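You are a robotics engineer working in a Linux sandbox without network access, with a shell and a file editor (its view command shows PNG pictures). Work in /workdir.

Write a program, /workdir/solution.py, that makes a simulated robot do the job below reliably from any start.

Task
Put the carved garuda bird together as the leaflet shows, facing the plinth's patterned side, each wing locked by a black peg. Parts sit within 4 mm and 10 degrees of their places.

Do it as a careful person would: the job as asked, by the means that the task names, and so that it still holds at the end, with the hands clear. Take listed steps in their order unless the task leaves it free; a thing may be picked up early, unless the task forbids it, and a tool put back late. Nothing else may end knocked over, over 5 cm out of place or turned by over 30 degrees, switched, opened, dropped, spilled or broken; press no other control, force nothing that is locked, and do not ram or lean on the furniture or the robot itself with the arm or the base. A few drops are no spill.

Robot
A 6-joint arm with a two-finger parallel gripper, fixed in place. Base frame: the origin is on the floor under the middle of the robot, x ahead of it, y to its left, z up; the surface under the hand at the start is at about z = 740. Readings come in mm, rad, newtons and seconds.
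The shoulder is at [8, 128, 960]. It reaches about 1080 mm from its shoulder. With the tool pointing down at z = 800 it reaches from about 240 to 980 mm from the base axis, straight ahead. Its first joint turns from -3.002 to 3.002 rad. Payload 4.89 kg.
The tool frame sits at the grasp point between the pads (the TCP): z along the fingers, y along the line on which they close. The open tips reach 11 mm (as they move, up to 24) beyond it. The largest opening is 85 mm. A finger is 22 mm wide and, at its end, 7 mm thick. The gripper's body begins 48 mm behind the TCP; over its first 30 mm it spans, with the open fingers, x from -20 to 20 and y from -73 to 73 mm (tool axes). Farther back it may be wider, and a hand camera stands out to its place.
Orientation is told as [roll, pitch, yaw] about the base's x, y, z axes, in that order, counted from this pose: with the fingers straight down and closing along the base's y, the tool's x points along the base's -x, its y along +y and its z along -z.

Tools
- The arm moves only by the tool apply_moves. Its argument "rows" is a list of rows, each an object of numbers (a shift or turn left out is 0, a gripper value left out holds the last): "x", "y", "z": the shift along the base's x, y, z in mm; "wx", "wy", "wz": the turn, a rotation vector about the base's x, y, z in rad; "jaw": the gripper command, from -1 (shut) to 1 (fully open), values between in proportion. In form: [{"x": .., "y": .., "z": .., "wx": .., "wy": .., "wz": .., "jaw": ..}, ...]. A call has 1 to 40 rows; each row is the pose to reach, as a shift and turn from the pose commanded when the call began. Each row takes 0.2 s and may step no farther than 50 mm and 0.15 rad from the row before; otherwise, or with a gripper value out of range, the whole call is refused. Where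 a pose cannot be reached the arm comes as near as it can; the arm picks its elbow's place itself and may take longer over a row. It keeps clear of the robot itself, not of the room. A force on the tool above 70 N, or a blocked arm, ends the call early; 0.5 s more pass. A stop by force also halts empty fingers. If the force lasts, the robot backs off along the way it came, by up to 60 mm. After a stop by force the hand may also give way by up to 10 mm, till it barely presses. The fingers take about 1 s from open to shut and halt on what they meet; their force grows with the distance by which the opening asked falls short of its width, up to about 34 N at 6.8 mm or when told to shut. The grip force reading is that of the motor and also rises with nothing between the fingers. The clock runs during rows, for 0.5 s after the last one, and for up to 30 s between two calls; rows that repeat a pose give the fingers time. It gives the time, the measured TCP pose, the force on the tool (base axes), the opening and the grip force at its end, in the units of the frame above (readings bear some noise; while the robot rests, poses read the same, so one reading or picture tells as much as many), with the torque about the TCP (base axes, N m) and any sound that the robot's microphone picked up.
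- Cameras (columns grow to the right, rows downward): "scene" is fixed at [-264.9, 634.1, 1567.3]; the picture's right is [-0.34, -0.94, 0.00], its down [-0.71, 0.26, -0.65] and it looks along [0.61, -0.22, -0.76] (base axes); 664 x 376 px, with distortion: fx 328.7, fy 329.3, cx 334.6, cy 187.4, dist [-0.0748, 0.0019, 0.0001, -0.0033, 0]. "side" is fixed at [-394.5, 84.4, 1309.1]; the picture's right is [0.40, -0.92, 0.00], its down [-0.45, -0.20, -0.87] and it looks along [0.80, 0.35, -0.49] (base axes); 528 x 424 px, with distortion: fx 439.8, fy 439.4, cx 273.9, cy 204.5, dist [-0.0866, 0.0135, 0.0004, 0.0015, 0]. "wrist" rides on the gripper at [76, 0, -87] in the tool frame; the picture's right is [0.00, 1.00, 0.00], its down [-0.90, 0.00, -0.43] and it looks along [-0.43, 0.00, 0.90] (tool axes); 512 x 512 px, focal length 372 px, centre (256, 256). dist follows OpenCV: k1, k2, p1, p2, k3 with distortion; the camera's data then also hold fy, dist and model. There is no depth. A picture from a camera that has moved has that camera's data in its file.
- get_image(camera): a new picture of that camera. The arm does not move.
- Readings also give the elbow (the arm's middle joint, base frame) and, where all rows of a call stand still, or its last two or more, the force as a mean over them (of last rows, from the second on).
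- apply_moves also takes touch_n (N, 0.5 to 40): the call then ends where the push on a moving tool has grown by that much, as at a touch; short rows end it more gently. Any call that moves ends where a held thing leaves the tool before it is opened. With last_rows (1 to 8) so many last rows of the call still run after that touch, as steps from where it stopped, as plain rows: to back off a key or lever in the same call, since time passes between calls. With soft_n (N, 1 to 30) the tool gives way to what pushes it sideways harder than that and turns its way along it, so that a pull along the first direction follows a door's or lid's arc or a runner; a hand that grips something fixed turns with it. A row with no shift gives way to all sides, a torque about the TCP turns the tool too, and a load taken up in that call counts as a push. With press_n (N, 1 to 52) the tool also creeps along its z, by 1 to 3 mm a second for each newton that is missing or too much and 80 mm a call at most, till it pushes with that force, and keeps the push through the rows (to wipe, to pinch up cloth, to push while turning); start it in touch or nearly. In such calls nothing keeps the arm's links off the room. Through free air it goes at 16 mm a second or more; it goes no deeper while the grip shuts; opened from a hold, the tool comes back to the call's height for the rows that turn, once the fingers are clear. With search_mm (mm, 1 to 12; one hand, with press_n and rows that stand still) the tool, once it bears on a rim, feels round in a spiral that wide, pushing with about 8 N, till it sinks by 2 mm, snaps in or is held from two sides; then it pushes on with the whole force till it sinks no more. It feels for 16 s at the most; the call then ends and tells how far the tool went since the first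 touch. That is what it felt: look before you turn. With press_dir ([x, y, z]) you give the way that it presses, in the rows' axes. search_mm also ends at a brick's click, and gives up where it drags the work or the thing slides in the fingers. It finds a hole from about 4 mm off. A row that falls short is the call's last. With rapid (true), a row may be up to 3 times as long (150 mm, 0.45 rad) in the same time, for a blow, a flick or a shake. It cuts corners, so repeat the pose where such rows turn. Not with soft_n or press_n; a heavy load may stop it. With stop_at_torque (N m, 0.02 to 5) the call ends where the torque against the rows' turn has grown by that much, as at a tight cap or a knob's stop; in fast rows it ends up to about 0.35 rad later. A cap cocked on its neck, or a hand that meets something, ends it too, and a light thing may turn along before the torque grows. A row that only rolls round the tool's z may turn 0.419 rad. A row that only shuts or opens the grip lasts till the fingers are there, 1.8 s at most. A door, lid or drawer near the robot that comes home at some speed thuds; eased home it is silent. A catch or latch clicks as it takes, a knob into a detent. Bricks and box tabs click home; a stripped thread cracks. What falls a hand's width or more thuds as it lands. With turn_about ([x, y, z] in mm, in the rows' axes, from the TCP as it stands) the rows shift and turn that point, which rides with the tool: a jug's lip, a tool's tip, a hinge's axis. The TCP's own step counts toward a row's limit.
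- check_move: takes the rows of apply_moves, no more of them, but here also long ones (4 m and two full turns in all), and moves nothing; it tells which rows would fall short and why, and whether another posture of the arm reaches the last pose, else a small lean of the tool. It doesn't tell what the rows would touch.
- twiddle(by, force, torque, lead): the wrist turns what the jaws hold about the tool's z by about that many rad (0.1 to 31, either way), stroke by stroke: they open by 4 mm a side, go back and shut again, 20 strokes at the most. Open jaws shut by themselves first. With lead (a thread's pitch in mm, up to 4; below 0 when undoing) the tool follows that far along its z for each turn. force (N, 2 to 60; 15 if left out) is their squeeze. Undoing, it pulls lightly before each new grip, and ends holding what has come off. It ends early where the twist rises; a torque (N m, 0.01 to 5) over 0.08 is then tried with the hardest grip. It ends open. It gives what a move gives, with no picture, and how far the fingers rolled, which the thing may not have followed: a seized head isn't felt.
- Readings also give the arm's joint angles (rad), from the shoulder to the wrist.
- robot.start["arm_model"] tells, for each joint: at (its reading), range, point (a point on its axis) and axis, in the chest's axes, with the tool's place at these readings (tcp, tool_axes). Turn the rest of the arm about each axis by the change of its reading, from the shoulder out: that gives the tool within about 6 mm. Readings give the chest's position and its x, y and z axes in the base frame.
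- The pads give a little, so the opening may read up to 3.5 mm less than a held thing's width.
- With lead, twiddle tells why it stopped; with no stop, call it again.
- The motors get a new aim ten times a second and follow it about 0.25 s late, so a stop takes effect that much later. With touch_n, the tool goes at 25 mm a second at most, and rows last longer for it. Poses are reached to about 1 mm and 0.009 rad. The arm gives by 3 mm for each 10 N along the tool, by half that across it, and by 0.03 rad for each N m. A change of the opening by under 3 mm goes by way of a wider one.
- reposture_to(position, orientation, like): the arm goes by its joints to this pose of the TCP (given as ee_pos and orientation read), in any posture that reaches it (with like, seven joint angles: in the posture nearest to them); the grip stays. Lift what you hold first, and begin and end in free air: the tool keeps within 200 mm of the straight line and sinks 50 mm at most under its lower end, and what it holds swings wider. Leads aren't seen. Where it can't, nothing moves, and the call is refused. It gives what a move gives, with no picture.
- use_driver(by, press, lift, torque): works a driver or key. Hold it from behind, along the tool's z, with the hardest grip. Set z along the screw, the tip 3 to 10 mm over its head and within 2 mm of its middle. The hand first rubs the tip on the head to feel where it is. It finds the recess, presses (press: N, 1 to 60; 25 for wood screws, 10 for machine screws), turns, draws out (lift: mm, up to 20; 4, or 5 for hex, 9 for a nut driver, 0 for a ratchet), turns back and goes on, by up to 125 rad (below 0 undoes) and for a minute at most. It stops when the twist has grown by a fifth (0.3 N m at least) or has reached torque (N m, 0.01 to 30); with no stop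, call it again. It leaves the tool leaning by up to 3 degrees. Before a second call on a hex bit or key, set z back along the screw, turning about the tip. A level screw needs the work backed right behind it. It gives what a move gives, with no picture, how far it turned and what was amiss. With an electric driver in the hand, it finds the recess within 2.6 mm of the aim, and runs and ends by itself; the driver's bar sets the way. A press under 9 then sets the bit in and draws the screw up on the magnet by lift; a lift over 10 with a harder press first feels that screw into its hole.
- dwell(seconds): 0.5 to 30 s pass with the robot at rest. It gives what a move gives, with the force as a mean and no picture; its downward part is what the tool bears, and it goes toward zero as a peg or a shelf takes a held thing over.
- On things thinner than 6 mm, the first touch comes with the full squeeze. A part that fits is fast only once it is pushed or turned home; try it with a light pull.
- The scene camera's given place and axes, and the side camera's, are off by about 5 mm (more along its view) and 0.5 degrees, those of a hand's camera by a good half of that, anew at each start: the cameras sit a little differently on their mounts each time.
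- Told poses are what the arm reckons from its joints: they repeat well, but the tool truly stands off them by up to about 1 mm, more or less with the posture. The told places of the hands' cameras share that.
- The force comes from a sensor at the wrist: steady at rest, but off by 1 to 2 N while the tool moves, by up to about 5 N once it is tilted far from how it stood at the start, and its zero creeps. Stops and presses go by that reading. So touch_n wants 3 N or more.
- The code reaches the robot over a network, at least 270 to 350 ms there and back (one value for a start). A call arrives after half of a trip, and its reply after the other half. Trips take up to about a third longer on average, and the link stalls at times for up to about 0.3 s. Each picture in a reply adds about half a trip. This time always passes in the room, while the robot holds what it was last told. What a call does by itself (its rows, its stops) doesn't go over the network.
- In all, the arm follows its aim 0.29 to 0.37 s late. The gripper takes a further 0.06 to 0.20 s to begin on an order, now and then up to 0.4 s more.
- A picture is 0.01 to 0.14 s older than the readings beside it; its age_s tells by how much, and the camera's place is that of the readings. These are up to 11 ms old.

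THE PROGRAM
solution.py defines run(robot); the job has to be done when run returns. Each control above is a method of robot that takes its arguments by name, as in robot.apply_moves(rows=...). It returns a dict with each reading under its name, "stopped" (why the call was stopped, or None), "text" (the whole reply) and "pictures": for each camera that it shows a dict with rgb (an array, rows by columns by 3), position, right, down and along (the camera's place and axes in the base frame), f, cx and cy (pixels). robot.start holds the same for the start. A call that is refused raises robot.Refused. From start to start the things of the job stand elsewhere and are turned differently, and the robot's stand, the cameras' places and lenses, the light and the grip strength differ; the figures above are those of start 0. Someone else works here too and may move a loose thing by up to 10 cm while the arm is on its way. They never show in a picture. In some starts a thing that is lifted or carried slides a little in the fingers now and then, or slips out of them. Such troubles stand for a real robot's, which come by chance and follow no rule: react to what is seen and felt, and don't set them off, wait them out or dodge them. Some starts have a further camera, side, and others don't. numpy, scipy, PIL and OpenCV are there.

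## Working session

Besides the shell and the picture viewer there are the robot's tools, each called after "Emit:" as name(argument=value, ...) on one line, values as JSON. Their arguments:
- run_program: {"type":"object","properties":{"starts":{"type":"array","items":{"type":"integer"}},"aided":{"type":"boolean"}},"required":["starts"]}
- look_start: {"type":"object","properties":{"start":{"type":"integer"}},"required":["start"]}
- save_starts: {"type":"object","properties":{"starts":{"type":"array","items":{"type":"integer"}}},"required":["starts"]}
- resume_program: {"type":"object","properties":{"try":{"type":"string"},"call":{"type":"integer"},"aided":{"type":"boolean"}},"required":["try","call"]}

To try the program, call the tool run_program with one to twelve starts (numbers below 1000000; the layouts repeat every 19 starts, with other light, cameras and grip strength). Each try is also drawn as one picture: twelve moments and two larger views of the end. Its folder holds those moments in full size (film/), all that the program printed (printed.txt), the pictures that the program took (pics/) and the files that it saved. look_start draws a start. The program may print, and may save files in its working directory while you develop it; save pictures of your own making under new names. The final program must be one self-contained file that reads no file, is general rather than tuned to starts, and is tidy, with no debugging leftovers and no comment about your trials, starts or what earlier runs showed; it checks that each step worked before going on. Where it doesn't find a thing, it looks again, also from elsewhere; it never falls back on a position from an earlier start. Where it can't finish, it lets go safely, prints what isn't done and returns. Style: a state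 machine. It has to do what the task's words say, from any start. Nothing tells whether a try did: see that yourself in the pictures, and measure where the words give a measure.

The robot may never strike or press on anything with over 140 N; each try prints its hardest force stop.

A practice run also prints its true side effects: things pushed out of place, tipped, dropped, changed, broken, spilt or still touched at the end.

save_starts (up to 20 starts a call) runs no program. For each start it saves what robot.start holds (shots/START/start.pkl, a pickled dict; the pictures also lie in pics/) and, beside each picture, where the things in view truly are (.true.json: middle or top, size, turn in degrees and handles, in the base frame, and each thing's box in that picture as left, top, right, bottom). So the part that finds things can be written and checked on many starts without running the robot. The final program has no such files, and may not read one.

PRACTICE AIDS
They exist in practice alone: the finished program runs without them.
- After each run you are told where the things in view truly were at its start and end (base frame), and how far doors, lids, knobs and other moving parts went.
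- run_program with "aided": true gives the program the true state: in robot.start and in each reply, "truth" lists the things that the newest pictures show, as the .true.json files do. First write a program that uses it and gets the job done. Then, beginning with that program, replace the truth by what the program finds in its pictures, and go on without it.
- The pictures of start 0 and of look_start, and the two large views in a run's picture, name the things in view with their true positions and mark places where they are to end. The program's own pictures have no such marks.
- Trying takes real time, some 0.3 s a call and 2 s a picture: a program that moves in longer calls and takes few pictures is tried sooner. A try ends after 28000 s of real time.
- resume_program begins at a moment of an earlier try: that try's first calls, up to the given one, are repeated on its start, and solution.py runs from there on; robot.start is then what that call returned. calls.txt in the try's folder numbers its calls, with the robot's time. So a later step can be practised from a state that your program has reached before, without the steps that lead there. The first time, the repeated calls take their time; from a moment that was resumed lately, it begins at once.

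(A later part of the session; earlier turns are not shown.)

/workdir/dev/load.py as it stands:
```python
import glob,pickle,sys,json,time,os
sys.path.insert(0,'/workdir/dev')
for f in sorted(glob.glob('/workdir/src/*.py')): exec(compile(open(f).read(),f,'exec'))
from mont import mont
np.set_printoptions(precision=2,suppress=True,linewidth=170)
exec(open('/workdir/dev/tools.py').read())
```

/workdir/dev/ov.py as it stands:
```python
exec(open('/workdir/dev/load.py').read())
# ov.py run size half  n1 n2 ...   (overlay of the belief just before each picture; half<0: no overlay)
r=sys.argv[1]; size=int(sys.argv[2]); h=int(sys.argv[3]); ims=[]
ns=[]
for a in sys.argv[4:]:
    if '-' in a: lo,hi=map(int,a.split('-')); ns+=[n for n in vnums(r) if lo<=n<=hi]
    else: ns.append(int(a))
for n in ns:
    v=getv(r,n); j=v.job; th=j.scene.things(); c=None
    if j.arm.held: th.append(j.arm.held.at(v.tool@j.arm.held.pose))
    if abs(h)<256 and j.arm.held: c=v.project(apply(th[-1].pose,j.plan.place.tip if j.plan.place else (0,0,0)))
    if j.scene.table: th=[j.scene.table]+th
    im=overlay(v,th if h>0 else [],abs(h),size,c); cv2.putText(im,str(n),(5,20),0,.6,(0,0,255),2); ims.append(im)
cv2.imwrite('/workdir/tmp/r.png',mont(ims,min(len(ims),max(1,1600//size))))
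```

```bash
cd /workdir && cat src/j_scene.py
```

```text
# ----------------------------------------------------------------------------
# What is known of the table and the things on it.
# ----------------------------------------------------------------------------

class TableMap:
    """Which cells of the table's plane have been seen, and which of them are table."""

    CELL = 10.0

    def __init__(self):
        steps = np.arange(-1200, 1201, self.CELL)
        self.cells = np.stack(np.meshgrid(BASE[0] + steps, BASE[1] + steps, [TABLE_Z]), -1)[:, :, 0]
        self.radius = np.linalg.norm((self.cells - BASE)[..., :2], axis=-1)
        self.seen, self.blue = np.zeros((2, *self.radius.shape))

    def add(self, view):
        """Enter a view; gives the mask of the cells that it shows."""
        index, seen = Canvas(view, []).shows(view.local(self.cells))
        seen &= np.linalg.norm(self.cells - view.eye, axis=-1) < 700
        self.seen += seen
        self.blue += seen * (view.suits(index, BLUE) > 0.7)
        return seen

    def top(self):
        """The mask of the table's top, as far as it is known."""
        blue = ndimage.binary_opening((self.blue > 0.3 * self.seen) & (self.radius > 170), iterations=2)
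        labels, count = ndimage.label(ndimage.binary_dilation(blue, iterations=3))
        if not count:
            raise Mishap('the table is not in view')
        blue &= labels == np.bincount(labels[blue]).argmax()
        corners = cv2.convexHull(cv2.findNonZero(blue.astype(np.uint8)))
        return cv2.fillConvexPoly(np.zeros(blue.shape, np.uint8), corners, 1) > 0

    def table(self):
        cells = self.cells[self.top()]
        return Thing('table', np.eye(4), Shape([Solid(np.vstack([cells, cells - 20 * EZ]), BLUE)]))

    def wanted_spots(self, seen_lately, here):
        """Spots from above which much more of the table would be seen, the best first."""
        top = self.top()
        beyond = ndimage.binary_dilation(top, iterations=15) & (self.seen == 0)
        wanted = (top * ramp(seen_lately, 2.4, 0) + beyond) * (self.radius < 1050)
        merit = ndimage.uniform_filter(wanted, 48)[::6, ::6].ravel()
        spots = self.cells[::6, ::6].reshape(-1, 3)
        order = np.argsort(-merit / (1500 + np.linalg.norm(spots - here, axis=1)))
        return spots[order[(merit[order] > 0.08) & (self.radius[::6, ::6].ravel()[order] > 420)]]


class Scene:
    """The table, the loose things on it, and the bird as far as it is built."""

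    def __init__(self, start):
        self.table, self.own_place = None, np.vstack([ring(480, 0, *BASE[:2]), ring(170, 0, *start[:2, 3])])
        self.loose, self.lost = [], []
        self.bird = {}

    def things(self, *but):
        return [thing for thing in (*self.bird.values(), *self.loose) if thing not in but]

    def open_floor(self):
        """The corners of the table and of the robot's own place; walls may stand anywhere beyond."""
        return np.vstack([self.table.vertices, self.own_place])

    def space(self, *but):
        return Space(self.open_floor(), self.things(*but))

    def backdrops(self, views, *but, also=()):
        return [Canvas(view, [self.table, *self.things(*but), *also]) for view in views]

    def to_edge(self, spots):
        edges = ConvexHull(self.table.vertices[:, :2]).equations
        return -(spots[:, :2] @ edges[:, :2].T + edges[:, 2]).max(1)

    def places(self, around=None, reach=150.0, spacing=6.0):
        """A grid of points on the table, all of it or around a point."""
        top = self.table.shape.solids[0]
        axes = [np.arange(top.low[k], top.high[k], spacing) for k in (0, 1)]
        points = np.stack(np.meshgrid(*axes, [TABLE_Z]), -1).reshape(-1, 3)
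        if around is not None:
            points = points[np.linalg.norm((points - around)[:, :2], axis=1) < reach]
        return points[self.to_edge(points) > 15]

    def handiness(self, part, spots):
        """How good some spots are for a part: in easy reach, and with room all round."""
        spots, margin = spots[:, :2], self.to_edge(spots)
        others = np.vstack([thing.cloud for thing in self.things(part)])
        room = KDTree(others[others[:, 2] > TABLE_Z + 5, :2]).query(spots)[0]
        high = KDTree(others[others[:, 2] > min(TABLE_Z + 70, others[:, 2].max() - 1), :2]).query(spots)[0]
        stretch = np.abs(np.linalg.norm(spots - BASE[:2], axis=1) - EASY_REACH)
        return (np.minimum(np.minimum(room, 2 * margin - 60), part.shape.radius + 70)
                + np.minimum(high, 150) / 3 - stretch / 8 - np.maximum(stretch - 220, 0))

    def free_spots(self, part, count=3):
        """Handy spots at which to set a part down."""
        spots = self.places(spacing=20.0)[:, :2]
        merit = self.handiness(part, spots) - np.linalg.norm(spots - part.centre[:2], axis=1) / 40
        chosen = []
        for _ in range(count):
            chosen.append(np.r_[spots[merit.argmax()], TABLE_Z])
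            merit[np.linalg.norm(spots - chosen[-1][:2], axis=1) < 120] = -np.inf
        return chosen

    def missing(self, kinds):
        known = collections.Counter(thing.kind for thing in self.things())
        return list((collections.Counter(kinds) - known).elements())

    def in_slots(self, kind, *but):
        """Parts of a kind as they would stand in those slots of the holders that seem empty."""
        parts = [Thing(kind, holder.pose @ upright((x, y, HEIGHT_IN_HOLDER[kind]), yaw))
                 for holder in self.loose for name, x, y, yaw in SLOTS.get(holder.kind, ()) if name == kind]
        return [part for part in parts
                if all(length(part.centre - other.centre) > 20 for other in self.things(*but))]

    def discover(self, kinds, views, around=None, reach=150.0):
        """Search the views for those of some things that are not yet known."""
        backdrops, places = self.backdrops(views), self.places(around, reach)
        perches = [thing.cloud[thing.cloud[:, 2] > thing.cloud[:, 2].max() - 3][::8]
                   for name, thing in self.bird.items() if name in ('plinth', 'body', 'head')]
        for kind in self.missing(kinds):
            thing = search(kind, backdrops, places if kind in FURNITURE else np.vstack([places, *perches]),
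                           self.in_slots(kind))
            if thing:
                backdrops = [backdrop.plus(thing) for backdrop in backdrops]
                if kind == 'plinth':
                    self.bird[kind] = thing
                else:
                    self.loose.append(thing)

    def add(self, place, thing):
        self.bird[place.name] = thing
        self.bird = {name: self.bird[name] for name in ('plinth', *PLACES) if name in self.bird}

    def remove(self, thing):
        self.loose = [other for other in self.loose if other is not thing]
        self.bird = {name: other for name, other in self.bird.items() if other is not thing}

    def lose(self, thing):
        self.remove(thing)
        self.lost.append(thing)

    def take_off(self, name):
        """Note that a part has come off the bird, with what sat on it."""
        self.lost.append(self.bird.pop(name))
        for place in PLACES.values():
            if place.parent == name and place.name in self.bird:
                self.take_off(place.name)

    def move(self, name, thing):
        """Note a new pose of a part of the bird; what sits on that part goes along."""
        motion = thing.pose @ inverse(self.bird[name].pose)
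        self.bird[name] = thing
        for child, part in self.bird.items():
            if child in PLACES and PLACES[child].parent == name:
                self.move(child, part.at(motion @ part.pose))

    def ideal(self, name):
        """Where a part sits if every joint is true."""
        if name == 'plinth':
            return self.bird[name].pose
        return self.ideal(PLACES[name].parent) @ PLACES[name].seat

    def seat(self, place, gap=0.0):
        return place.drawn_out(self.bird[place.parent].pose @ place.seat, gap)

    def goal(self, place):
        """Where a part is to go: into its parent as that stands, as true as the play allows."""
        seat = self.seat(place)
        error = turn_between(seat, self.ideal(place.name))
        error *= min(0.7, 1.5 * DEG / (length(error) + 1e-9))
        return turn(error, apply(place.drawn_out(seat, place.depth), place.tip)) @ seat

    def misfit(self, place, thing):
        return place.misfit(thing.pose, self.seat(place))

    def gap(self, place):
        return self.misfit(place, self.bird[place.name])[0]

    def is_home(self, place):
        if place.name not in self.bird:
            return False
        gap, beside, angle = self.misfit(place, self.bird[place.name])
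        return gap < (2.0 if place.kind == 'wing' else 1.5) and beside < 3 and angle < 8 * DEG
```

```bash
cd /workdir && cat src/i_arm.py; grep -n "FAR_SLIDES\|POOR_MATCH" src/*.py
```

```text
# ----------------------------------------------------------------------------
# Driving the arm.
# ----------------------------------------------------------------------------

class Mishap(Exception):
    """A step went otherwise than planned."""


class Dropped(Mishap):
    """The held part has left the fingers."""


class Arm:
    """Moves the tool through poses in the base frame, and takes pictures."""

    def __init__(self, robot):
        self.robot, self.reading = robot, robot.start
        self.mount, self.bias = CAMERA_MOUNT, np.zeros(6)
        self.casts = [rough_cast(robot.start['pictures']['wrist'], self.opening)]
        self.aim, self.held = self.tool, None

    @property
    def tool(self):
        """The measured pose, made to agree with the camera's."""
        axes = pose(Rotation.from_euler('xyz', self.reading['orientation']).as_matrix())
        return shift(*self.reading['ee_pos'] + self.bias[:3]) @ turn(self.bias[3:]) @ axes @ DOWN

    @property
    def opening(self):
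        return float(np.clip(self.reading['width'], 0, WIDE_OPEN))

    @property
    def load(self):
        """The hand and what it holds, in the tool's frame."""
        return [hand_at(np.eye(4), self.opening)] + ([self.held] if self.held else [])

    def let_go(self):
        """Count the held part as held no more; gives it where the hand has it."""
        part, self.held = self.held.at(self.tool @ self.held.pose), None
        return part

    def look(self, touching=False):
        picture = self.robot.get_image(camera='wrist')['pictures']['wrist']
        self.casts.append(colour_cast(picture['rgb'], np.median(self.casts, axis=0)))
        view = View(picture, self.opening, self.mount, np.median(self.casts, axis=0))
        self.bias += 0.2 * np.r_[(view.tool - self.tool)[:3, 3], turn_between(self.tool, view.tool)]
        if not touching:
            self.aim = blend(self.aim, view.tool, 0.6)
        return view

    def rows(self, poses, opening=None):
        """The rows for some poses; a turn goes on past half a circle rather than jump back."""
        jaw = {} if opening is None else {'jaw': float(2 * opening / WIDE_OPEN - 1)}
        rows, turned = [], np.zeros(3)
        for frame in poses:
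            short = turn_between(self.aim, frame)
            turned = short if length(short - turned) < np.pi else short - 2 * np.pi * unit(short)
            numbers = np.r_[(frame - self.aim)[:3, 3], turned].tolist()
            rows.append(dict(zip(('x', 'y', 'z', 'wx', 'wy', 'wz'), numbers), **jaw))
        return rows

    def can_follow(self, poses):
        picks = np.unique(np.linspace(0, len(poses) - 1, 40).round().astype(int))
        try:
            reply = self.robot.check_move(rows=self.rows([poses[k] for k in picks]))
        except self.robot.Refused:
            return False
        return 'would fall short' not in reply

    def send(self, poses, opening=None, touch=None):
        """Have the robot go through up to 40 poses; gives why it stopped early, if it did."""
        limits = {} if touch is None else {'touch_n': touch}
        try:
            self.reading = self.robot.apply_moves(rows=self.rows(poses, opening), **limits)
        except self.robot.Refused as refusal:
            raise Mishap(f'a move was refused: {refusal}') from refusal
        stopped = self.reading['stopped']
        self.aim = self.tool if stopped or 'out of reach' in self.reading['text'] else poses[-1]
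        if self.held and ('left the tool' in (stopped or '') or self.opening < 2):
            raise Dropped(f'the {self.held.kind} slipped out of the fingers')
        return stopped

    def follow(self, poses, touch=None):
        """Go through the poses; False if a touch of so many newtons ended that early."""
        for first in range(0, len(poses), 40):
            batch = poses[first:first + 40]
            stopped = self.send(batch, touch=touch)
            if (stopped or length((self.tool - batch[-1])[:3, 3]) > 3
                    or length(turn_between(self.tool, batch[-1])) > 0.03):
                if touch:
                    return False
                raise Mishap(stopped or 'the arm fell short of its aim')
        return True

    def eased(self, poses):
        """The poses with a short last step, which lets the arm end just on its aim."""
        before = ([self.aim] + poses)[-2]
        distance = length((poses[-1] - before)[:3, 3])
        share = 1 - 3 / distance if distance > 6 else 0.5
        return poses[:-1] + [blend(before, poses[-1], share), poses[-1]]

    def go(self, end, step=12.0):
        self.follow(self.eased(line(self.aim, end, step) or [end]))

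    def feel(self, end, step, force):
        """Go straight toward a pose; False if something was in the way."""
        return self.follow(line(self.aim, end, step), touch=force)

    def travel(self, end, space, opening=None):
        """Go to a pose by a clear way, to arrive with this opening; False if there is no way."""
        wider = 0.0 if opening is None else opening - self.opening
        load = [hand_at(np.eye(4), opening)] if wider < -1 else self.load
        for way in space.ways(self.aim, end, load, 30 if self.held else 45):
            if self.held:
                way = space.lowered(self.aim, way, load, 36)
            if self.can_follow(way):
                if wider < -1:
                    self.grip(opening)
                self.follow(self.eased(way))
                if wider > 1:
                    self.grip(opening)
                return True
        return False

    def grip(self, opening):
        """Move the fingers, after easing off any push by the arm."""
        if length((self.tool - self.aim)[:3, 3]) > 1.5:
            self.follow([self.tool], touch=20)
        self.send([self.aim], opening)
src/f_finding.py:264:FAR_SLIDES = lattice(np.r_[-2:26:1.2], np.r_[-12:12.1:1.2], [0], np.r_[-48:48.1:2.4], [0], [0])
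src/f_finding.py:266:POOR_MATCH = 0.45
src/f_finding.py:327:        if merit < POOR_MATCH:
src/f_finding.py:328:            far = self.refined(self.best_among(FAR_SLIDES))
```

```bash
cd /workdir && cat src/f_finding.py
```

```text
# ----------------------------------------------------------------------------
# Finding things: a coarse search by colours, then a close fit to edges.
# ----------------------------------------------------------------------------

SURE_LIKENESS = 0.75
GOOD_LIKENESS = 0.65
LEAST_LIKENESS = 0.55
SEATED_LIKENESS = 0.45
GONE_LIKENESS = 0.3


class Guess:
    """A thing's expected pose, and how far it may be off in the axes of some frame."""

    def __init__(self, thing, mm=10.0, degrees=20.0, frame=None):
        self.thing = thing
        self.frame = shift(*thing.centre) if frame is None else frame
        self.spread = np.r_[np.broadcast_to(mm, 3), np.broadcast_to(degrees, 3) * DEG]
        self.axes = np.kron(np.eye(2), self.frame[:3, :3])

    def moved(self, change):
        motion = shift(*change[:3]) @ turn(change[3:])
        return self.thing.at(self.frame @ motion @ inverse(self.frame) @ self.thing.pose)


def standing(thing, mm=10.0, degrees=20.0):
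    """The guess that a thing stands upright, on the table or in its holder."""
    frame = upright(thing.centre, yaw_of(thing.pose)) @ shift(*-thing.shape.centre)
    frame[2, 3] = TABLE_Z + HEIGHT_IN_HOLDER.get(thing.kind, 0)
    return Guess(thing.at(frame), (mm, mm, 0.1), (0.05, 0.05, degrees), frame)


def evidence(outline, reach):
    """An outline's offsets and weights. Its errors go together, so a long one counts no more."""
    offsets, sure = outline.measure(reach)
    return offsets, sure * 25 / (25 + sure.sum())


def robust_step(rates, offsets, sure, scale, change, spread):
    """The step that brings edges onto the picture's, heeding neither strays nor wild moves."""
    step = np.zeros(len(change))
    for _ in range(5):
        weights = sure / (1 + ((offsets - rates @ step) / scale) ** 2)
        matrix = rates.T @ (rates * weights[:, None]) + np.diag(spread ** -2.0)
        step = np.linalg.solve(matrix, rates.T @ (weights * offsets) - change / spread ** 2)
    return step


def fit(guess, backdrops, reaches=(7, 5, 3, 2)):
    """The thing, moved from the guess till its outline lies on the pictures' edges."""
    change = np.zeros(6)
    for reach in reaches:
        outlines = [Outline(guess.moved(change), backdrop) for backdrop in backdrops]
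        pivot = apply(guess.frame, change[:3])
        rates = np.vstack([outline.rates(pivot) for outline in outlines]) @ guess.axes
        offsets, sure = np.hstack([evidence(outline, reach) for outline in outlines])
        change += robust_step(rates, offsets, sure, reach / 3, change, guess.spread)
    return guess.moved(change)


def likeness(thing, backdrops):
    """From 0 to 1, how well the pictures show both the thing's colours and its edges."""
    points, normals, colours, _ = thing.shape.skin(1500)
    points, normals = apply(thing.pose, points), normals @ thing.pose[:3, :3].T
    suits, found = [], []
    for backdrop in backdrops:
        view = backdrop.view
        index, seen = backdrop.plus(thing).shows(view.local(points), 2.0)
        seen &= (unit(view.eye - points) * normals).sum(1) > 0.3
        suits.extend(view.suits(index, colours)[seen])
        outline = Outline(thing, backdrop)
        offsets, sure = outline.measure(3, plain=1.0)
        # From close by, a peg's wooden shaft stands out even against wood.
        close_peg = thing.kind == 'peg' and length(view.eye - thing.centre) < 290
        telling = (outline.inside != outline.outside) | close_peg
        found.extend((sure / (1 + (offsets / 2) ** 2))[telling])
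    above_top = ramp(points[:, 2].min(), TABLE_Z - 8, TABLE_Z - 3)
    return above_top * np.sqrt(sum(suits) / (len(suits) + 5) * sum(found) / (len(found) + 3))


def best_fit(guesses, backdrops, enough=1.0):
    """The best of the fits from some guesses and its likeness, or the first that is good enough."""
    best, most = None, -1.0
    for guess in guesses:
        thing = fit(guess, backdrops)
        merit = likeness(thing, backdrops)
        if merit > most:
            best, most = thing, merit
        if most > enough:
            break
    return best, most


def gains(shape, rotations, centres, backdrops, count):
    """For many poses of a shape: the area, in square mm, that it explains in the pictures."""
    points, normals, colours, area = shape.skin(count)
    points, normals = (points - shape.centre).astype(np.float32), normals.astype(np.float32)
    total = np.zeros(len(centres))
    for backdrop in backdrops:
        view = backdrop.view
        turns = (np.swapaxes(rotations, 1, 2) @ view.pose[:3, :3]).astype(np.float32)
        middles = view.local(centres).astype(np.float32)
        index, seen = backdrop.shows(points @ turns + middles[:, None])
        facing = np.maximum(-np.einsum('nij,nj->ni', turns, unit(middles)) @ normals.T, 0)
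        total += (backdrop.surplus(index, colours) * seen * facing).sum(1)
    return total * area


def likely_spots(shape, backdrops, spots, count):
    """The few of these spots where the pictures show most of a shape's colours unexplained."""
    colours = shape.skin(1500)[2]
    total, seen_in = np.zeros(len(spots)), np.full(len(spots), 0.7)
    for backdrop in backdrops:
        view = backdrop.view
        index, seen = backdrop.shows(view.local(spots))
        if not seen.any():
            continue
        size = int(0.8 * shape.radius * view.focal / np.median(view.local(spots[seen])[:, 2]))
        for colour in set(colours) - {HOLE, PATTERN, WHITE}:
            spare = ramp(backdrop.surplus(np.arange(len(view.maps)), colour), 0.4, 0.9)
            spare = cv2.blur(cv2.blur(spare.reshape(view.height, -1), (size, size)), (size, size))
            total += np.sqrt(np.mean(colours == colour) * np.abs(spare.take(index))) * seen
        seen_in += seen
    merit, chosen = total / seen_in, []
    while len(chosen) < count and merit.max() > 0.03:
        chosen.append(spots[merit.argmax()])
        merit[np.linalg.norm((spots - chosen[-1])[:, :2], axis=1) < 0.8 * shape.radius] = 0
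    return chosen


@functools.cache
def trial_rotations(level):
    """Rotations spread over all ways to lie, or over all ways to stand level."""
    ups = [EZ] if level else [up for up in itertools.product((-1, 0, 1), repeat=3) if any(up)]
    return np.array([(turn(yaw * DEG * EZ) @ turn(turn_onto(unit(up), EZ)))[:3, :3]
                     for up in ups for yaw in range(0, 360, 15)])


def climb(kind, rotations, centres, backdrops, sizes, count):
    """Better many poses at once by ever smaller random steps; gives them best first."""
    shape, random, tries = SHAPES[kind], np.random.default_rng(0), 16
    free = np.array([1, 1, 0, 0, 0, 1]) if kind in FURNITURE else np.ones(6)
    for size in sizes:
        steps = random.normal(size=(len(centres), tries, 6)) * size * free
        steps *= random.random(steps.shape) < 0.6
        steps[:, 0] = 0
        steps = steps.reshape(-1, 6)
        rotations = Rotation.from_rotvec(steps[:, 3:]).as_matrix() @ np.repeat(rotations, tries, 0)
        centres = np.repeat(centres, tries, 0) + steps[:, :3] * shape.radius / 2
        lowest = (rotations[:, 2] @ (shape.vertices - shape.centre).T).min(1)
        centres[:, 2] = np.maximum(centres[:, 2], TABLE_Z - 1 - lowest)
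        merit = gains(shape, rotations, centres, backdrops, count)
        best = merit.reshape(-1, tries).argmax(1) + np.arange(0, len(merit), tries)
        best = best[np.argsort(-merit[best])]
        rotations, centres = rotations[best], centres[best]
    return rotations, centres


def rough_poses(kind, backdrops, spot):
    """A few things of a kind near a spot, in the poses that suit the pictures' colours best."""
    shape = SHAPES[kind]
    rotations = trial_rotations(kind in FURNITURE)
    centres = np.tile(spot, (len(rotations), 1))
    best = np.argsort(-gains(shape, rotations, centres, backdrops, 150))[:48]
    rotations, centres = climb(kind, rotations[best], centres[best], backdrops, [0.25] * 5, 150)
    rotations, centres = climb(kind, rotations[:12], centres[:12], backdrops,
                               np.geomspace(0.2, 0.02, 12), 400)
    return [Thing(kind, pose(rotation, centre) @ shift(*-shape.centre))
            for rotation, centre in zip(rotations, centres)]


def gain_of(thing, backdrops):
    return gains(thing.shape, thing.pose[None, :3, :3], thing.centre[None], backdrops, 1500)[0]


HALF_TURNS = [np.pi * axis for axis in (EX, EY, EZ)]
LOOK_ALIKE_TURNS = {'plinth': [np.pi * EZ], 'leg holder': [np.pi * EZ],
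                    'wing holder': [np.pi * EZ], 'body': HALF_TURNS,
                    'leg': [angle * DEG * EZ for angle in range(30, 360, 30)],
                    'neck': [angle * DEG * EZ for angle in (18, 36, 54, 72)],
                    'crest': [angle * DEG * EY for angle in (-80, -40, 40, 80)],
                    'head': [angle * DEG * EY for angle in (-30, 30, 180)]}
LOOK_ALIKE_SHIFTS = {'leaflet': (-50, -25, 25, 50)}


def settle(thing, backdrops):
    """Fit a thing freely; if it then stands upright, fit it as standing."""
    if thing.kind in FURNITURE:
        return fit(standing(thing), backdrops, (12, 7, 5, 3))
    thing = fit(Guess(thing), backdrops)
    guess = standing(thing)
    if tilt_of(thing.pose) < 6 * DEG and length(guess.thing.centre - thing.centre) < 2.5:
        thing = fit(guess, backdrops, (3, 2))
    return thing


def lying_pegs(peg):
    """A peg laid every way round its head: on wood, only its head stands out by colour."""
    head = apply(peg.pose, PEG_HEAD)
    return [peg.at(upright(head, yaw * DEG) @ turn(90 * DEG * EX) @ shift(*-PEG_HEAD))
            for yaw in range(0, 360, 10)]


def best_look_alike(thing, backdrops):
    """Of a pose and those that are easily taken for it, the one that fits best."""
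    motions = [np.eye(4), *[shift(x) for x in LOOK_ALIKE_SHIFTS.get(thing.kind, ())],
               *[turn(vector, thing.shape.centre) for vector in LOOK_ALIKE_TURNS.get(thing.kind, ())]]
    fits = [settle(thing.at(thing.pose @ motion), backdrops) for motion in motions]
    if thing.kind == 'peg' and likeness(fits[0], backdrops) < SURE_LIKENESS:
        fits += [settle(peg, backdrops) for peg in lying_pegs(fits[0])]
    return max(fits, key=lambda other: likeness(other, backdrops))


def showing(backdrops, point, count=4):
    """The backdrops whose views have a point nearest to their middles."""
    inside = [backdrop for backdrop in backdrops if backdrop.view.index(backdrop.view.project(point))]
    return sorted(inside, key=lambda backdrop: -unit(backdrop.view.local(point))[2])[:count]


def best_of(kind, candidates, backdrops, hints=()):
    """Of some roughly placed things, the one that explains most once it is fitted; or None."""
    rough, enough = [], 0.04 * SHAPES[kind].radius ** 2
    for thing in (*hints, *candidates):
        near = showing(backdrops, thing.centre)
        if near:
            gain = gain_of(thing, near) / (len(near) + 0.5)
            rough.append((max(gain, enough * (thing in hints)), thing, near))
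    best, most = None, enough * LEAST_LIKENESS ** 3
    for gain, thing, near in sorted(rough, key=lambda entry: -entry[0]):
        if gain > most:
            thing = best_look_alike(thing, near)
            merit = likeness(thing, near)
            if merit > (0.4 if kind in FURNITURE else LEAST_LIKENESS) and gain * merit ** 3 > most:
                best, most = thing, gain * merit ** 3
    return best


def search(kind, backdrops, places, hints=()):
    """A thing of a kind, over one of these places or like one of the hints; or None."""
    def roughly_at(some):
        return [rough_poses(kind, showing(backdrops, spot), spot)[0] for spot in some]

    shape = SHAPES[kind]
    heights = [shape.centre[2]] if kind in FURNITURE else np.arange(5, 30 + shape.radius, 10)
    spots = likely_spots(shape, backdrops, np.vstack([places + z * EZ for z in heights]), 10)
    return (best_of(kind, roughly_at(spots[:4]), backdrops, hints)
            or best_of(kind, roughly_at(spots[4:]), backdrops))


# ----------------------------------------------------------------------------
# Following a part that may slide in the fingers.
# ----------------------------------------------------------------------------

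def lattice(*axes):
    return np.array(list(itertools.product(*axes)))


# A slide: mm down, across and between the pads; degrees about their normal; twist; roll.
SLIDE_SPREAD = np.array([6, 6, 2, 10, 10, 10])
FINE_SLIDES = lattice(*[(0, -1, 1)] * 6) * (0.4, 0.4, 0.3, 0.8, 3, 2)
FLAT_SLIDES = lattice(np.r_[-1.8:13:0.6], np.r_[-4:4.1:0.8], [0], np.r_[-24:24.1:1.2], [0], [0])
FAR_SLIDES = lattice(np.r_[-2:26:1.2], np.r_[-12:12.1:1.2], [0], np.r_[-48:48.1:2.4], [0], [0])
SKEW_SLIDES = lattice([0], [0], (-0.8, 0, 0.8), [0], range(-18, 19, 3), range(-18, 19, 3))
POOR_MATCH = 0.45


class SlideSearch:
    """Finds the slide that brings some edges of a held part onto those of a picture."""

    def __init__(self, held, edges, view, grain):
        self.held, self.view, self.grain = held, view, grain
        self.camera = inverse(view.pose) @ view.tool
        down, axis = -unit((held.up + view.tool[2, :3]) * (1, 0, 1)), held.pose[:3, 2]
        self.ways = np.array([down, np.cross(EY, down), EY])
        self.spins = np.array([axis, np.cross(EY, axis)]) * DEG
        self.swing = 0.1 + abs(held.up @ self.ways[1])
        self.free = np.array([1, 1, 1, 1, held.kind in TWISTING, held.kind in ROLLING])
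        self.points = (apply(held.pose, edges[:, :3]) - held.pinch).astype(np.float32)
        self.wanted = (edges[:, 3:] / np.linalg.norm(edges[:, 3:], axis=1).sum()).astype(np.float32)

    def motions(self, slides):
        turns = (Rotation.from_rotvec(slides[:, 3:4] * DEG * EY)
                 * Rotation.from_rotvec(slides[:, 4:] @ self.spins))
        return turns.as_matrix(), self.held.pinch + slides[:, :3] @ self.ways

    def pose_after(self, slide):
        (rotation,), (position,) = self.motions(slide[None])
        return pose(rotation, position) @ shift(*-self.held.pinch) @ self.held.pose

    def merits(self, slides):
        rotations, positions = self.motions(slides)
        turns = (np.swapaxes(rotations, 1, 2) @ self.camera[:3, :3].T).astype(np.float32)
        local = self.points @ turns + apply(self.camera, positions)[:, None].astype(np.float32)
        found = cv2.remap(self.grain, self.view.pixels(local).astype(np.float32), None, cv2.INTER_LINEAR)
        oddness = (np.linalg.norm(slides / SLIDE_SPREAD, axis=1)
                   + (slides[:, 1] / (0.5 + self.swing * np.abs(slides[:, 0]))) ** 2)
        if self.held.kind == 'peg':
            # A change of light makes the thin peg look smaller or larger, as one of distance does.
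            distance = length(apply(self.camera, self.points[::20].mean(0) + self.held.pinch))
            oddness += 2 * np.abs(np.linalg.norm(local[:, ::20].mean(1), axis=1) - distance)
        return found.reshape(len(slides), -1) @ self.wanted.ravel() - 0.02 * oddness

    def best_among(self, slides):
        slides = np.unique(np.array(slides) * self.free, axis=0)
        batches = np.array_split(slides, 1 + len(slides) // 200)
        return slides[np.concatenate([self.merits(batch) for batch in batches]).argmax()]

    def refined(self, slide):
        for size in (1, 1, 0.5, 0.5, 0.25, 0.25):
            slide = self.best_among(slide + FINE_SLIDES * size)
        return slide

    def best(self):
        """The part's pose after the best slide, and how well the edges match then."""
        flat = FLAT_SLIDES[np.abs(FLAT_SLIDES[:, 1]) < 0.7 + self.swing * np.abs(FLAT_SLIDES[:, 0])]
        orders = [(flat, SKEW_SLIDES, flat), (SKEW_SLIDES, flat, SKEW_SLIDES)]
        found = []
        for sweeps in orders if self.held.kind in TWISTING else [(flat,)]:
            best = np.zeros(6)
            for steps in sweeps:
                best = self.best_among(best * ~steps.any(0) + steps)
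            found.append(self.refined(best))
        best = self.best_among(found)
        merit = self.merits(best[None])[0]
        if merit < POOR_MATCH:
            far = self.refined(self.best_among(FAR_SLIDES))
            if self.merits(far[None])[0] > merit + 0.12:
                best = far
        return self.pose_after(best), self.merits(best[None])[0]


class HeldPart(Thing):
    """A part in the tool's frame, followed by its edges: rows of a point on it and the grain there."""

    def __init__(self, part, point, backdrop):
        view = backdrop.view
        super().__init__(part.kind, inverse(view.tool) @ part.pose)
        self.pinch, self.up = apply(self.pose, point), view.tool[2, :3]
        self.first_edges = np.vstack([self.edges_seen(backdrop), self.edges_known(backdrop)])
        self.last_edges, self.grains = None, []

    def edges_seen(self, backdrop):
        """The clearest edges that a picture shows on the part."""
        view = backdrop.view
        depth, grain = backdrop.plus(self.at(view.tool @ self.pose)).depth, view.grain()
        depth[depth >= backdrop.depth] = 1e4
        depth = np.where(depth < 1e4, depth, cv2.erode(depth, None))
        clearness = np.linalg.norm(grain, axis=-1) * (depth < 1e4)
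        rows, columns = np.nonzero(clearness > 0.4)
        best = np.argsort((0.7 * grain[..., 0] - clearness)[rows, columns])[:900]
        rows, columns = rows[best], columns[best]
        rays = np.c_[(np.c_[columns, rows] - view.middle) / view.focal, np.ones(len(rows))]
        points = apply(inverse(view.tool @ self.pose) @ view.pose, rays * depth[rows, columns, None])
        return np.c_[points, grain[rows, columns]]

    def edges_known(self, backdrop):
        """The shape's own outline, which stands in for what a holder hides."""
        view = backdrop.view
        outline = Outline(self.at(view.tool @ self.pose), Canvas(view, []), 2.0)
        x, y = outline.normals.T
        weights = np.where(backdrop.shows(view.local(outline.points), 1.0)[1], 1.5, 6.0)
        return np.c_[apply(inverse(view.tool @ self.pose), outline.points),
                     (x * x - y * y) * weights, 2 * x * y * weights]

    def match(self, edges, backdrop, grain):
        """The pose that suits those of some edges that are in sight, and how well."""
        view = backdrop.view
        edges = edges[backdrop.shows(view.local(apply(view.tool @ self.pose, edges[:, :3])), 1.0)[1]]
        # Edges that run along the fingers tell little of a slide.
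        edges[:, 3:] *= 0.65 - 0.35 * unit(edges[:, 3:])[:, :1]
        return SlideSearch(self, edges, view, grain).best() if len(edges) >= 30 else (self.pose, 0.0)

    def track(self, backdrop, touching=False):
        """Find how the part has slid since it was last seen; gives how well it matches then."""
        view, edges = backdrop.view, self.first_edges
        if self.last_edges is not None:
            moved, match = self.match(self.last_edges, backdrop, view.grain())
            if np.abs(apply(moved - self.pose, self.shape.vertices)).max() > 0.8:
                edges, self.grains = np.vstack([edges, self.last_edges]), []
            elif touching:
                return match
        # While the part sits still, its edges add up from picture to picture; others do not.
        self.grains.append(view.grain())
        self.pose, match = self.match(edges, backdrop, np.mean(self.grains, axis=0))
        self.up, self.last_edges = view.tool[2, :3], self.edges_seen(backdrop)
        return match
```

```bash
cd /workdir && cat dev/lg; cat dev/t24; cat dev/t24.py; for k in tail wing body head neck crest leg peg; do echo $k $(grep -h "held .* $k " runs/038_*/printed.txt | awk '{print $2}' | sort -n | tr '\n' ' ' | cut -c1-260); done
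```

```text
#!/bin/bash
# lg run [from] [to] [pattern]
d=$(ls -d /workdir/runs/$1* | tail -1)
awk -v a=${2:-0} -v b=${3:-99999} '{ if (match($0,/#[0-9]+/)) n=substr($0,RSTART+1,RLENGTH-1)+0; if(n>=a && n<=b) print }' $d/log.txt | grep -E "${4:-.}" | sed 's/stopped in row/row/; s/the force on the tool changed.*/TOUCH/; s/  */ /g' | cut -c1-${W:-170}
#!/bin/bash
cd /workdir; export OMP_NUM_THREADS=1 OPENBLAS_NUM_THREADS=1
python3 dev/t24.py peg wing tail crest body > /tmp/o1 & python3 dev/t24.py leg neck head > /tmp/o2; wait; cat /tmp/o1 /tmp/o2
exec(open('/workdir/dev/load.py').read())
# replay the tracker through all cached holds: t24.py kinds...
cv2.setNumThreads(1); E=collections.defaultdict(list); colour_maps=lambda *a:None
exec(os.environ.get('X',''))
def bd(d):
    p=dict(d['pic']); p['rgb']=cv2.imdecode(p['rgb'],1); v=View(p,d['opening'],d['mount'],0)
    return Canvas(v,[TAB]+[Thing(*t) for t in d['things'] if length(t[1][:3,3]-v.tool[:3,3])<220])
for f in sorted(sum((glob.glob(f'holds/*{k}*.pkl') for k in sys.argv[1:]),[])):
    S=pickle.load(open(f,'rb')); b=bd(S['pick']); H=HeldPart(Thing(S['kind'],b.view.tool@S['pose']),S['point'],b); out=[]; bad=0
    for d in S['views']:
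        b=bd(d); mer=H.track(b,d['touch']); t=H.at(b.view.tool@H.pose); cc=apply(t.pose,TC[t.kind])
        T=[x for x in d['truth'] or [] if NAMES.get(x['name'])==t.kind]
        if not T: continue
        T=min(T,key=lambda x:length(cc-x['centre']))
        e=(abs(tilt_of(t.pose)/DEG-T['tilt']),length(cc-T['centre']),mer); E[t.kind,d['touch']].append(e)
        out.append(f"{'T' if d['touch'] else ''}{e[0]:.0f}°{e[1]:.1f}m{mer*100:.0f}"); bad|=e[0]>3 or e[1]>2.7
    if bad: print(f[6:-4],*out)
for k,v in sorted(E.items()): v=np.array(v); k[1] or print(k,len(v),v.mean(0),'good merits',np.percentile(v[(v[:,0]<3)&(v[:,1]<2.7),2],(0,3,10,50)))
tail
wing
body
head
neck
crest
leg
peg
```

```bash
cd /workdir && rm -f tmp/r.png; python3 dev/ov.py 038_start50 400 256 320 323 327 331
```

```text
(no output)
```

View /workdir/tmp/r.png

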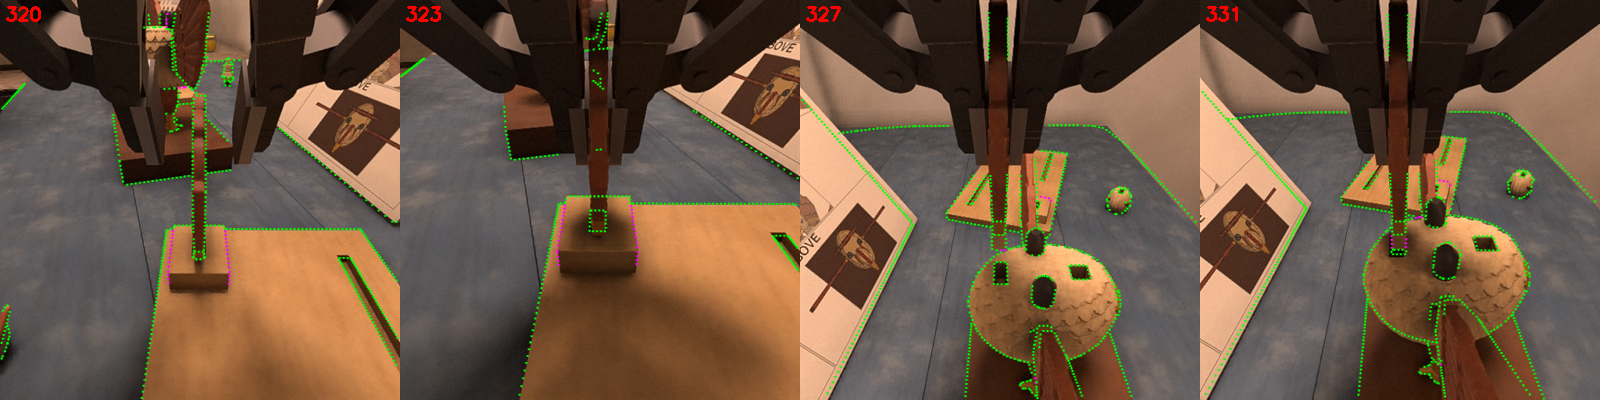

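```bash
cd /workdir && for k in tail wing body head neck crest leg peg; do echo $k $(grep -h "held .* $k " runs/038_*/log.txt | awk '{print $2}' | sort -n | tr '\n' ' ' | cut -c1-260); done; ls holds | wc -l; cat dev/mk24.py
```

```text
tail 0.18 0.26 0.36 0.44 0.49 0.50 0.53 0.54 0.54 0.55 0.55 0.55 0.56 0.56 0.57 0.58 0.58 0.58 0.59 0.59 0.59 0.60 0.60 0.64 0.66 0.66 0.66 0.66 0.66 0.67 0.68 0.68 0.69 0.70 0.72 0.78 0.78 0.79 0.81 0.83 0.86
wing 0.56 0.61 0.74 0.75 0.76 0.78 0.80 0.84 0.85 0.88 0.89 0.89 0.91 0.91 0.94 0.94 0.95 0.96 0.96 0.97 0.97 0.98 0.98 0.98 0.99 0.99 1.00 1.00 1.00 1.00 1.01 1.01 1.02 1.02 1.02 1.03 1.03 1.03 1.03 1.04 1.05 1.05 1.05 1.05 1.06 1.07 1.07 1.08 1.08 1.09 1.09 1.09
body 1.15 1.17 1.17 1.17 1.20 1.20 1.22 1.23 1.24 1.27 1.29 1.30 1.31 1.35 1.38 1.38 1.39 1.39 1.39 1.40 1.41 1.43 1.44 1.45 1.45 1.46 1.47 1.47 1.47 1.48 1.48 1.52 1.56 1.56 1.59 1.60 1.62 1.62 1.65 1.72 1.72 1.74 1.78 1.78 1.78 1.79
head 0.81 0.83 0.84 0.84 0.85 0.85 0.86 0.87 0.89 0.89 0.90 0.91 0.93 0.94 0.95 0.95 0.96 0.96 0.96 0.96 1.04 1.06 1.07 1.07 1.11 1.11 1.12 1.14 1.16 1.17 1.19 1.22 1.26
neck 0.82 0.87 0.94 0.96 0.98 1.01 1.02 1.02 1.03 1.05 1.05 1.07 1.14 1.15 1.15 1.15 1.16 1.16 1.17 1.17 1.18 1.18 1.19 1.23 1.24 1.26 1.29 1.31 1.32 1.41 1.42 1.47 1.47
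crest 0.45 0.50 0.56 0.56 0.62 0.62 0.63 0.63 0.64 0.65 0.68 0.68 0.70 0.70 0.71 0.73 0.73 0.76 0.76 0.80 0.82 0.87 0.87 0.88 0.90 0.91 0.94 0.96 0.96 0.96 0.96 0.99 1.02
leg 0.74 0.76 0.88 0.88 0.88 0.88 0.89 0.92 0.92 0.94 0.95 0.95 0.96 0.98 0.98 0.98 1.00 1.00 1.01 1.01 1.01 1.02 1.04 1.04 1.04 1.06 1.07 1.07 1.08 1.08 1.08 1.08 1.08 1.11 1.12 1.12 1.13 1.13 1.13 1.13 1.13 1.17 1.17 1.18 1.18 1.20 1.20 1.20 1.20 1.22 1.23 1.23
peg 0.39 0.44 0.49 0.53 0.63 0.64 0.65 0.67 0.68 0.70 0.75 0.75 0.77 0.77 0.78 0.78 0.78 0.78 0.80 0.80 0.80 0.81 0.81 0.81 0.81 0.82 0.82 0.82 0.82 0.82 0.83 0.83 0.83 0.83 0.83 0.84 0.84 0.84 0.84 0.85 0.85 0.85 0.86 0.86 0.86 0.87 0.87 0.87 0.87 0.88 0.89 0.90
317
exec(open('/workdir/dev/load.py').read())
# cache the recorded holds in holds/
import re
os.makedirs('holds',exist_ok=True)
def pack(r,n):
    d=undump(f'runs/{r}/v/{n:04d}.pkl',None); j=d['job']
    return dict(n=n,pic=d['pic'],opening=d['opening'],mount=d['mount'],truth=d['truth'],things=[(t.kind,t.pose) for t in j.scene.things()],goal=j.plan.goal),j
for f in sorted(glob.glob('runs/*/log.txt')):
    r=f.split('/')[1]; S=None; touch=False
    if glob.glob(f'holds/{r}_*'): continue
    for l in list(open(f))+['== PICK']:
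        if l.startswith('== '):
            st=l.split()[1]
            if st in('PICK','RECOVER'):
                if S and S['views']: pickle.dump(S,open(f"holds/{r}_{S['views'][0]['n']}_{S['kind']}.pkl",'wb'))
                S=dict(r=r,views=[]) if st=='PICK' else None
        m=re.match(r'\s+#(\d+) look',l)
        if m:
            n=int(m[1])
            if st=='PICK': n0=n
        m=re.match(r'\s+#(\d+) move.* t(\S+) ->',l)
        if m: touch=st=='PRESS' or m[2]=='5'
        m=re.match(r'\s+held (\S+) \S+ (\w+)',l)
        if m and S and st!='SET_DOWN' and len(S['views'])<7:
            v,j=pack(r,n); v['touch']=touch
            if not S['views']: S.update(kind=m[2],pick=pack(r,n0)[0],pose=j.arm.held.pose,point=j.plan.grasp.point,place=j.plan.place.name)
            S['views'].append(v)
```

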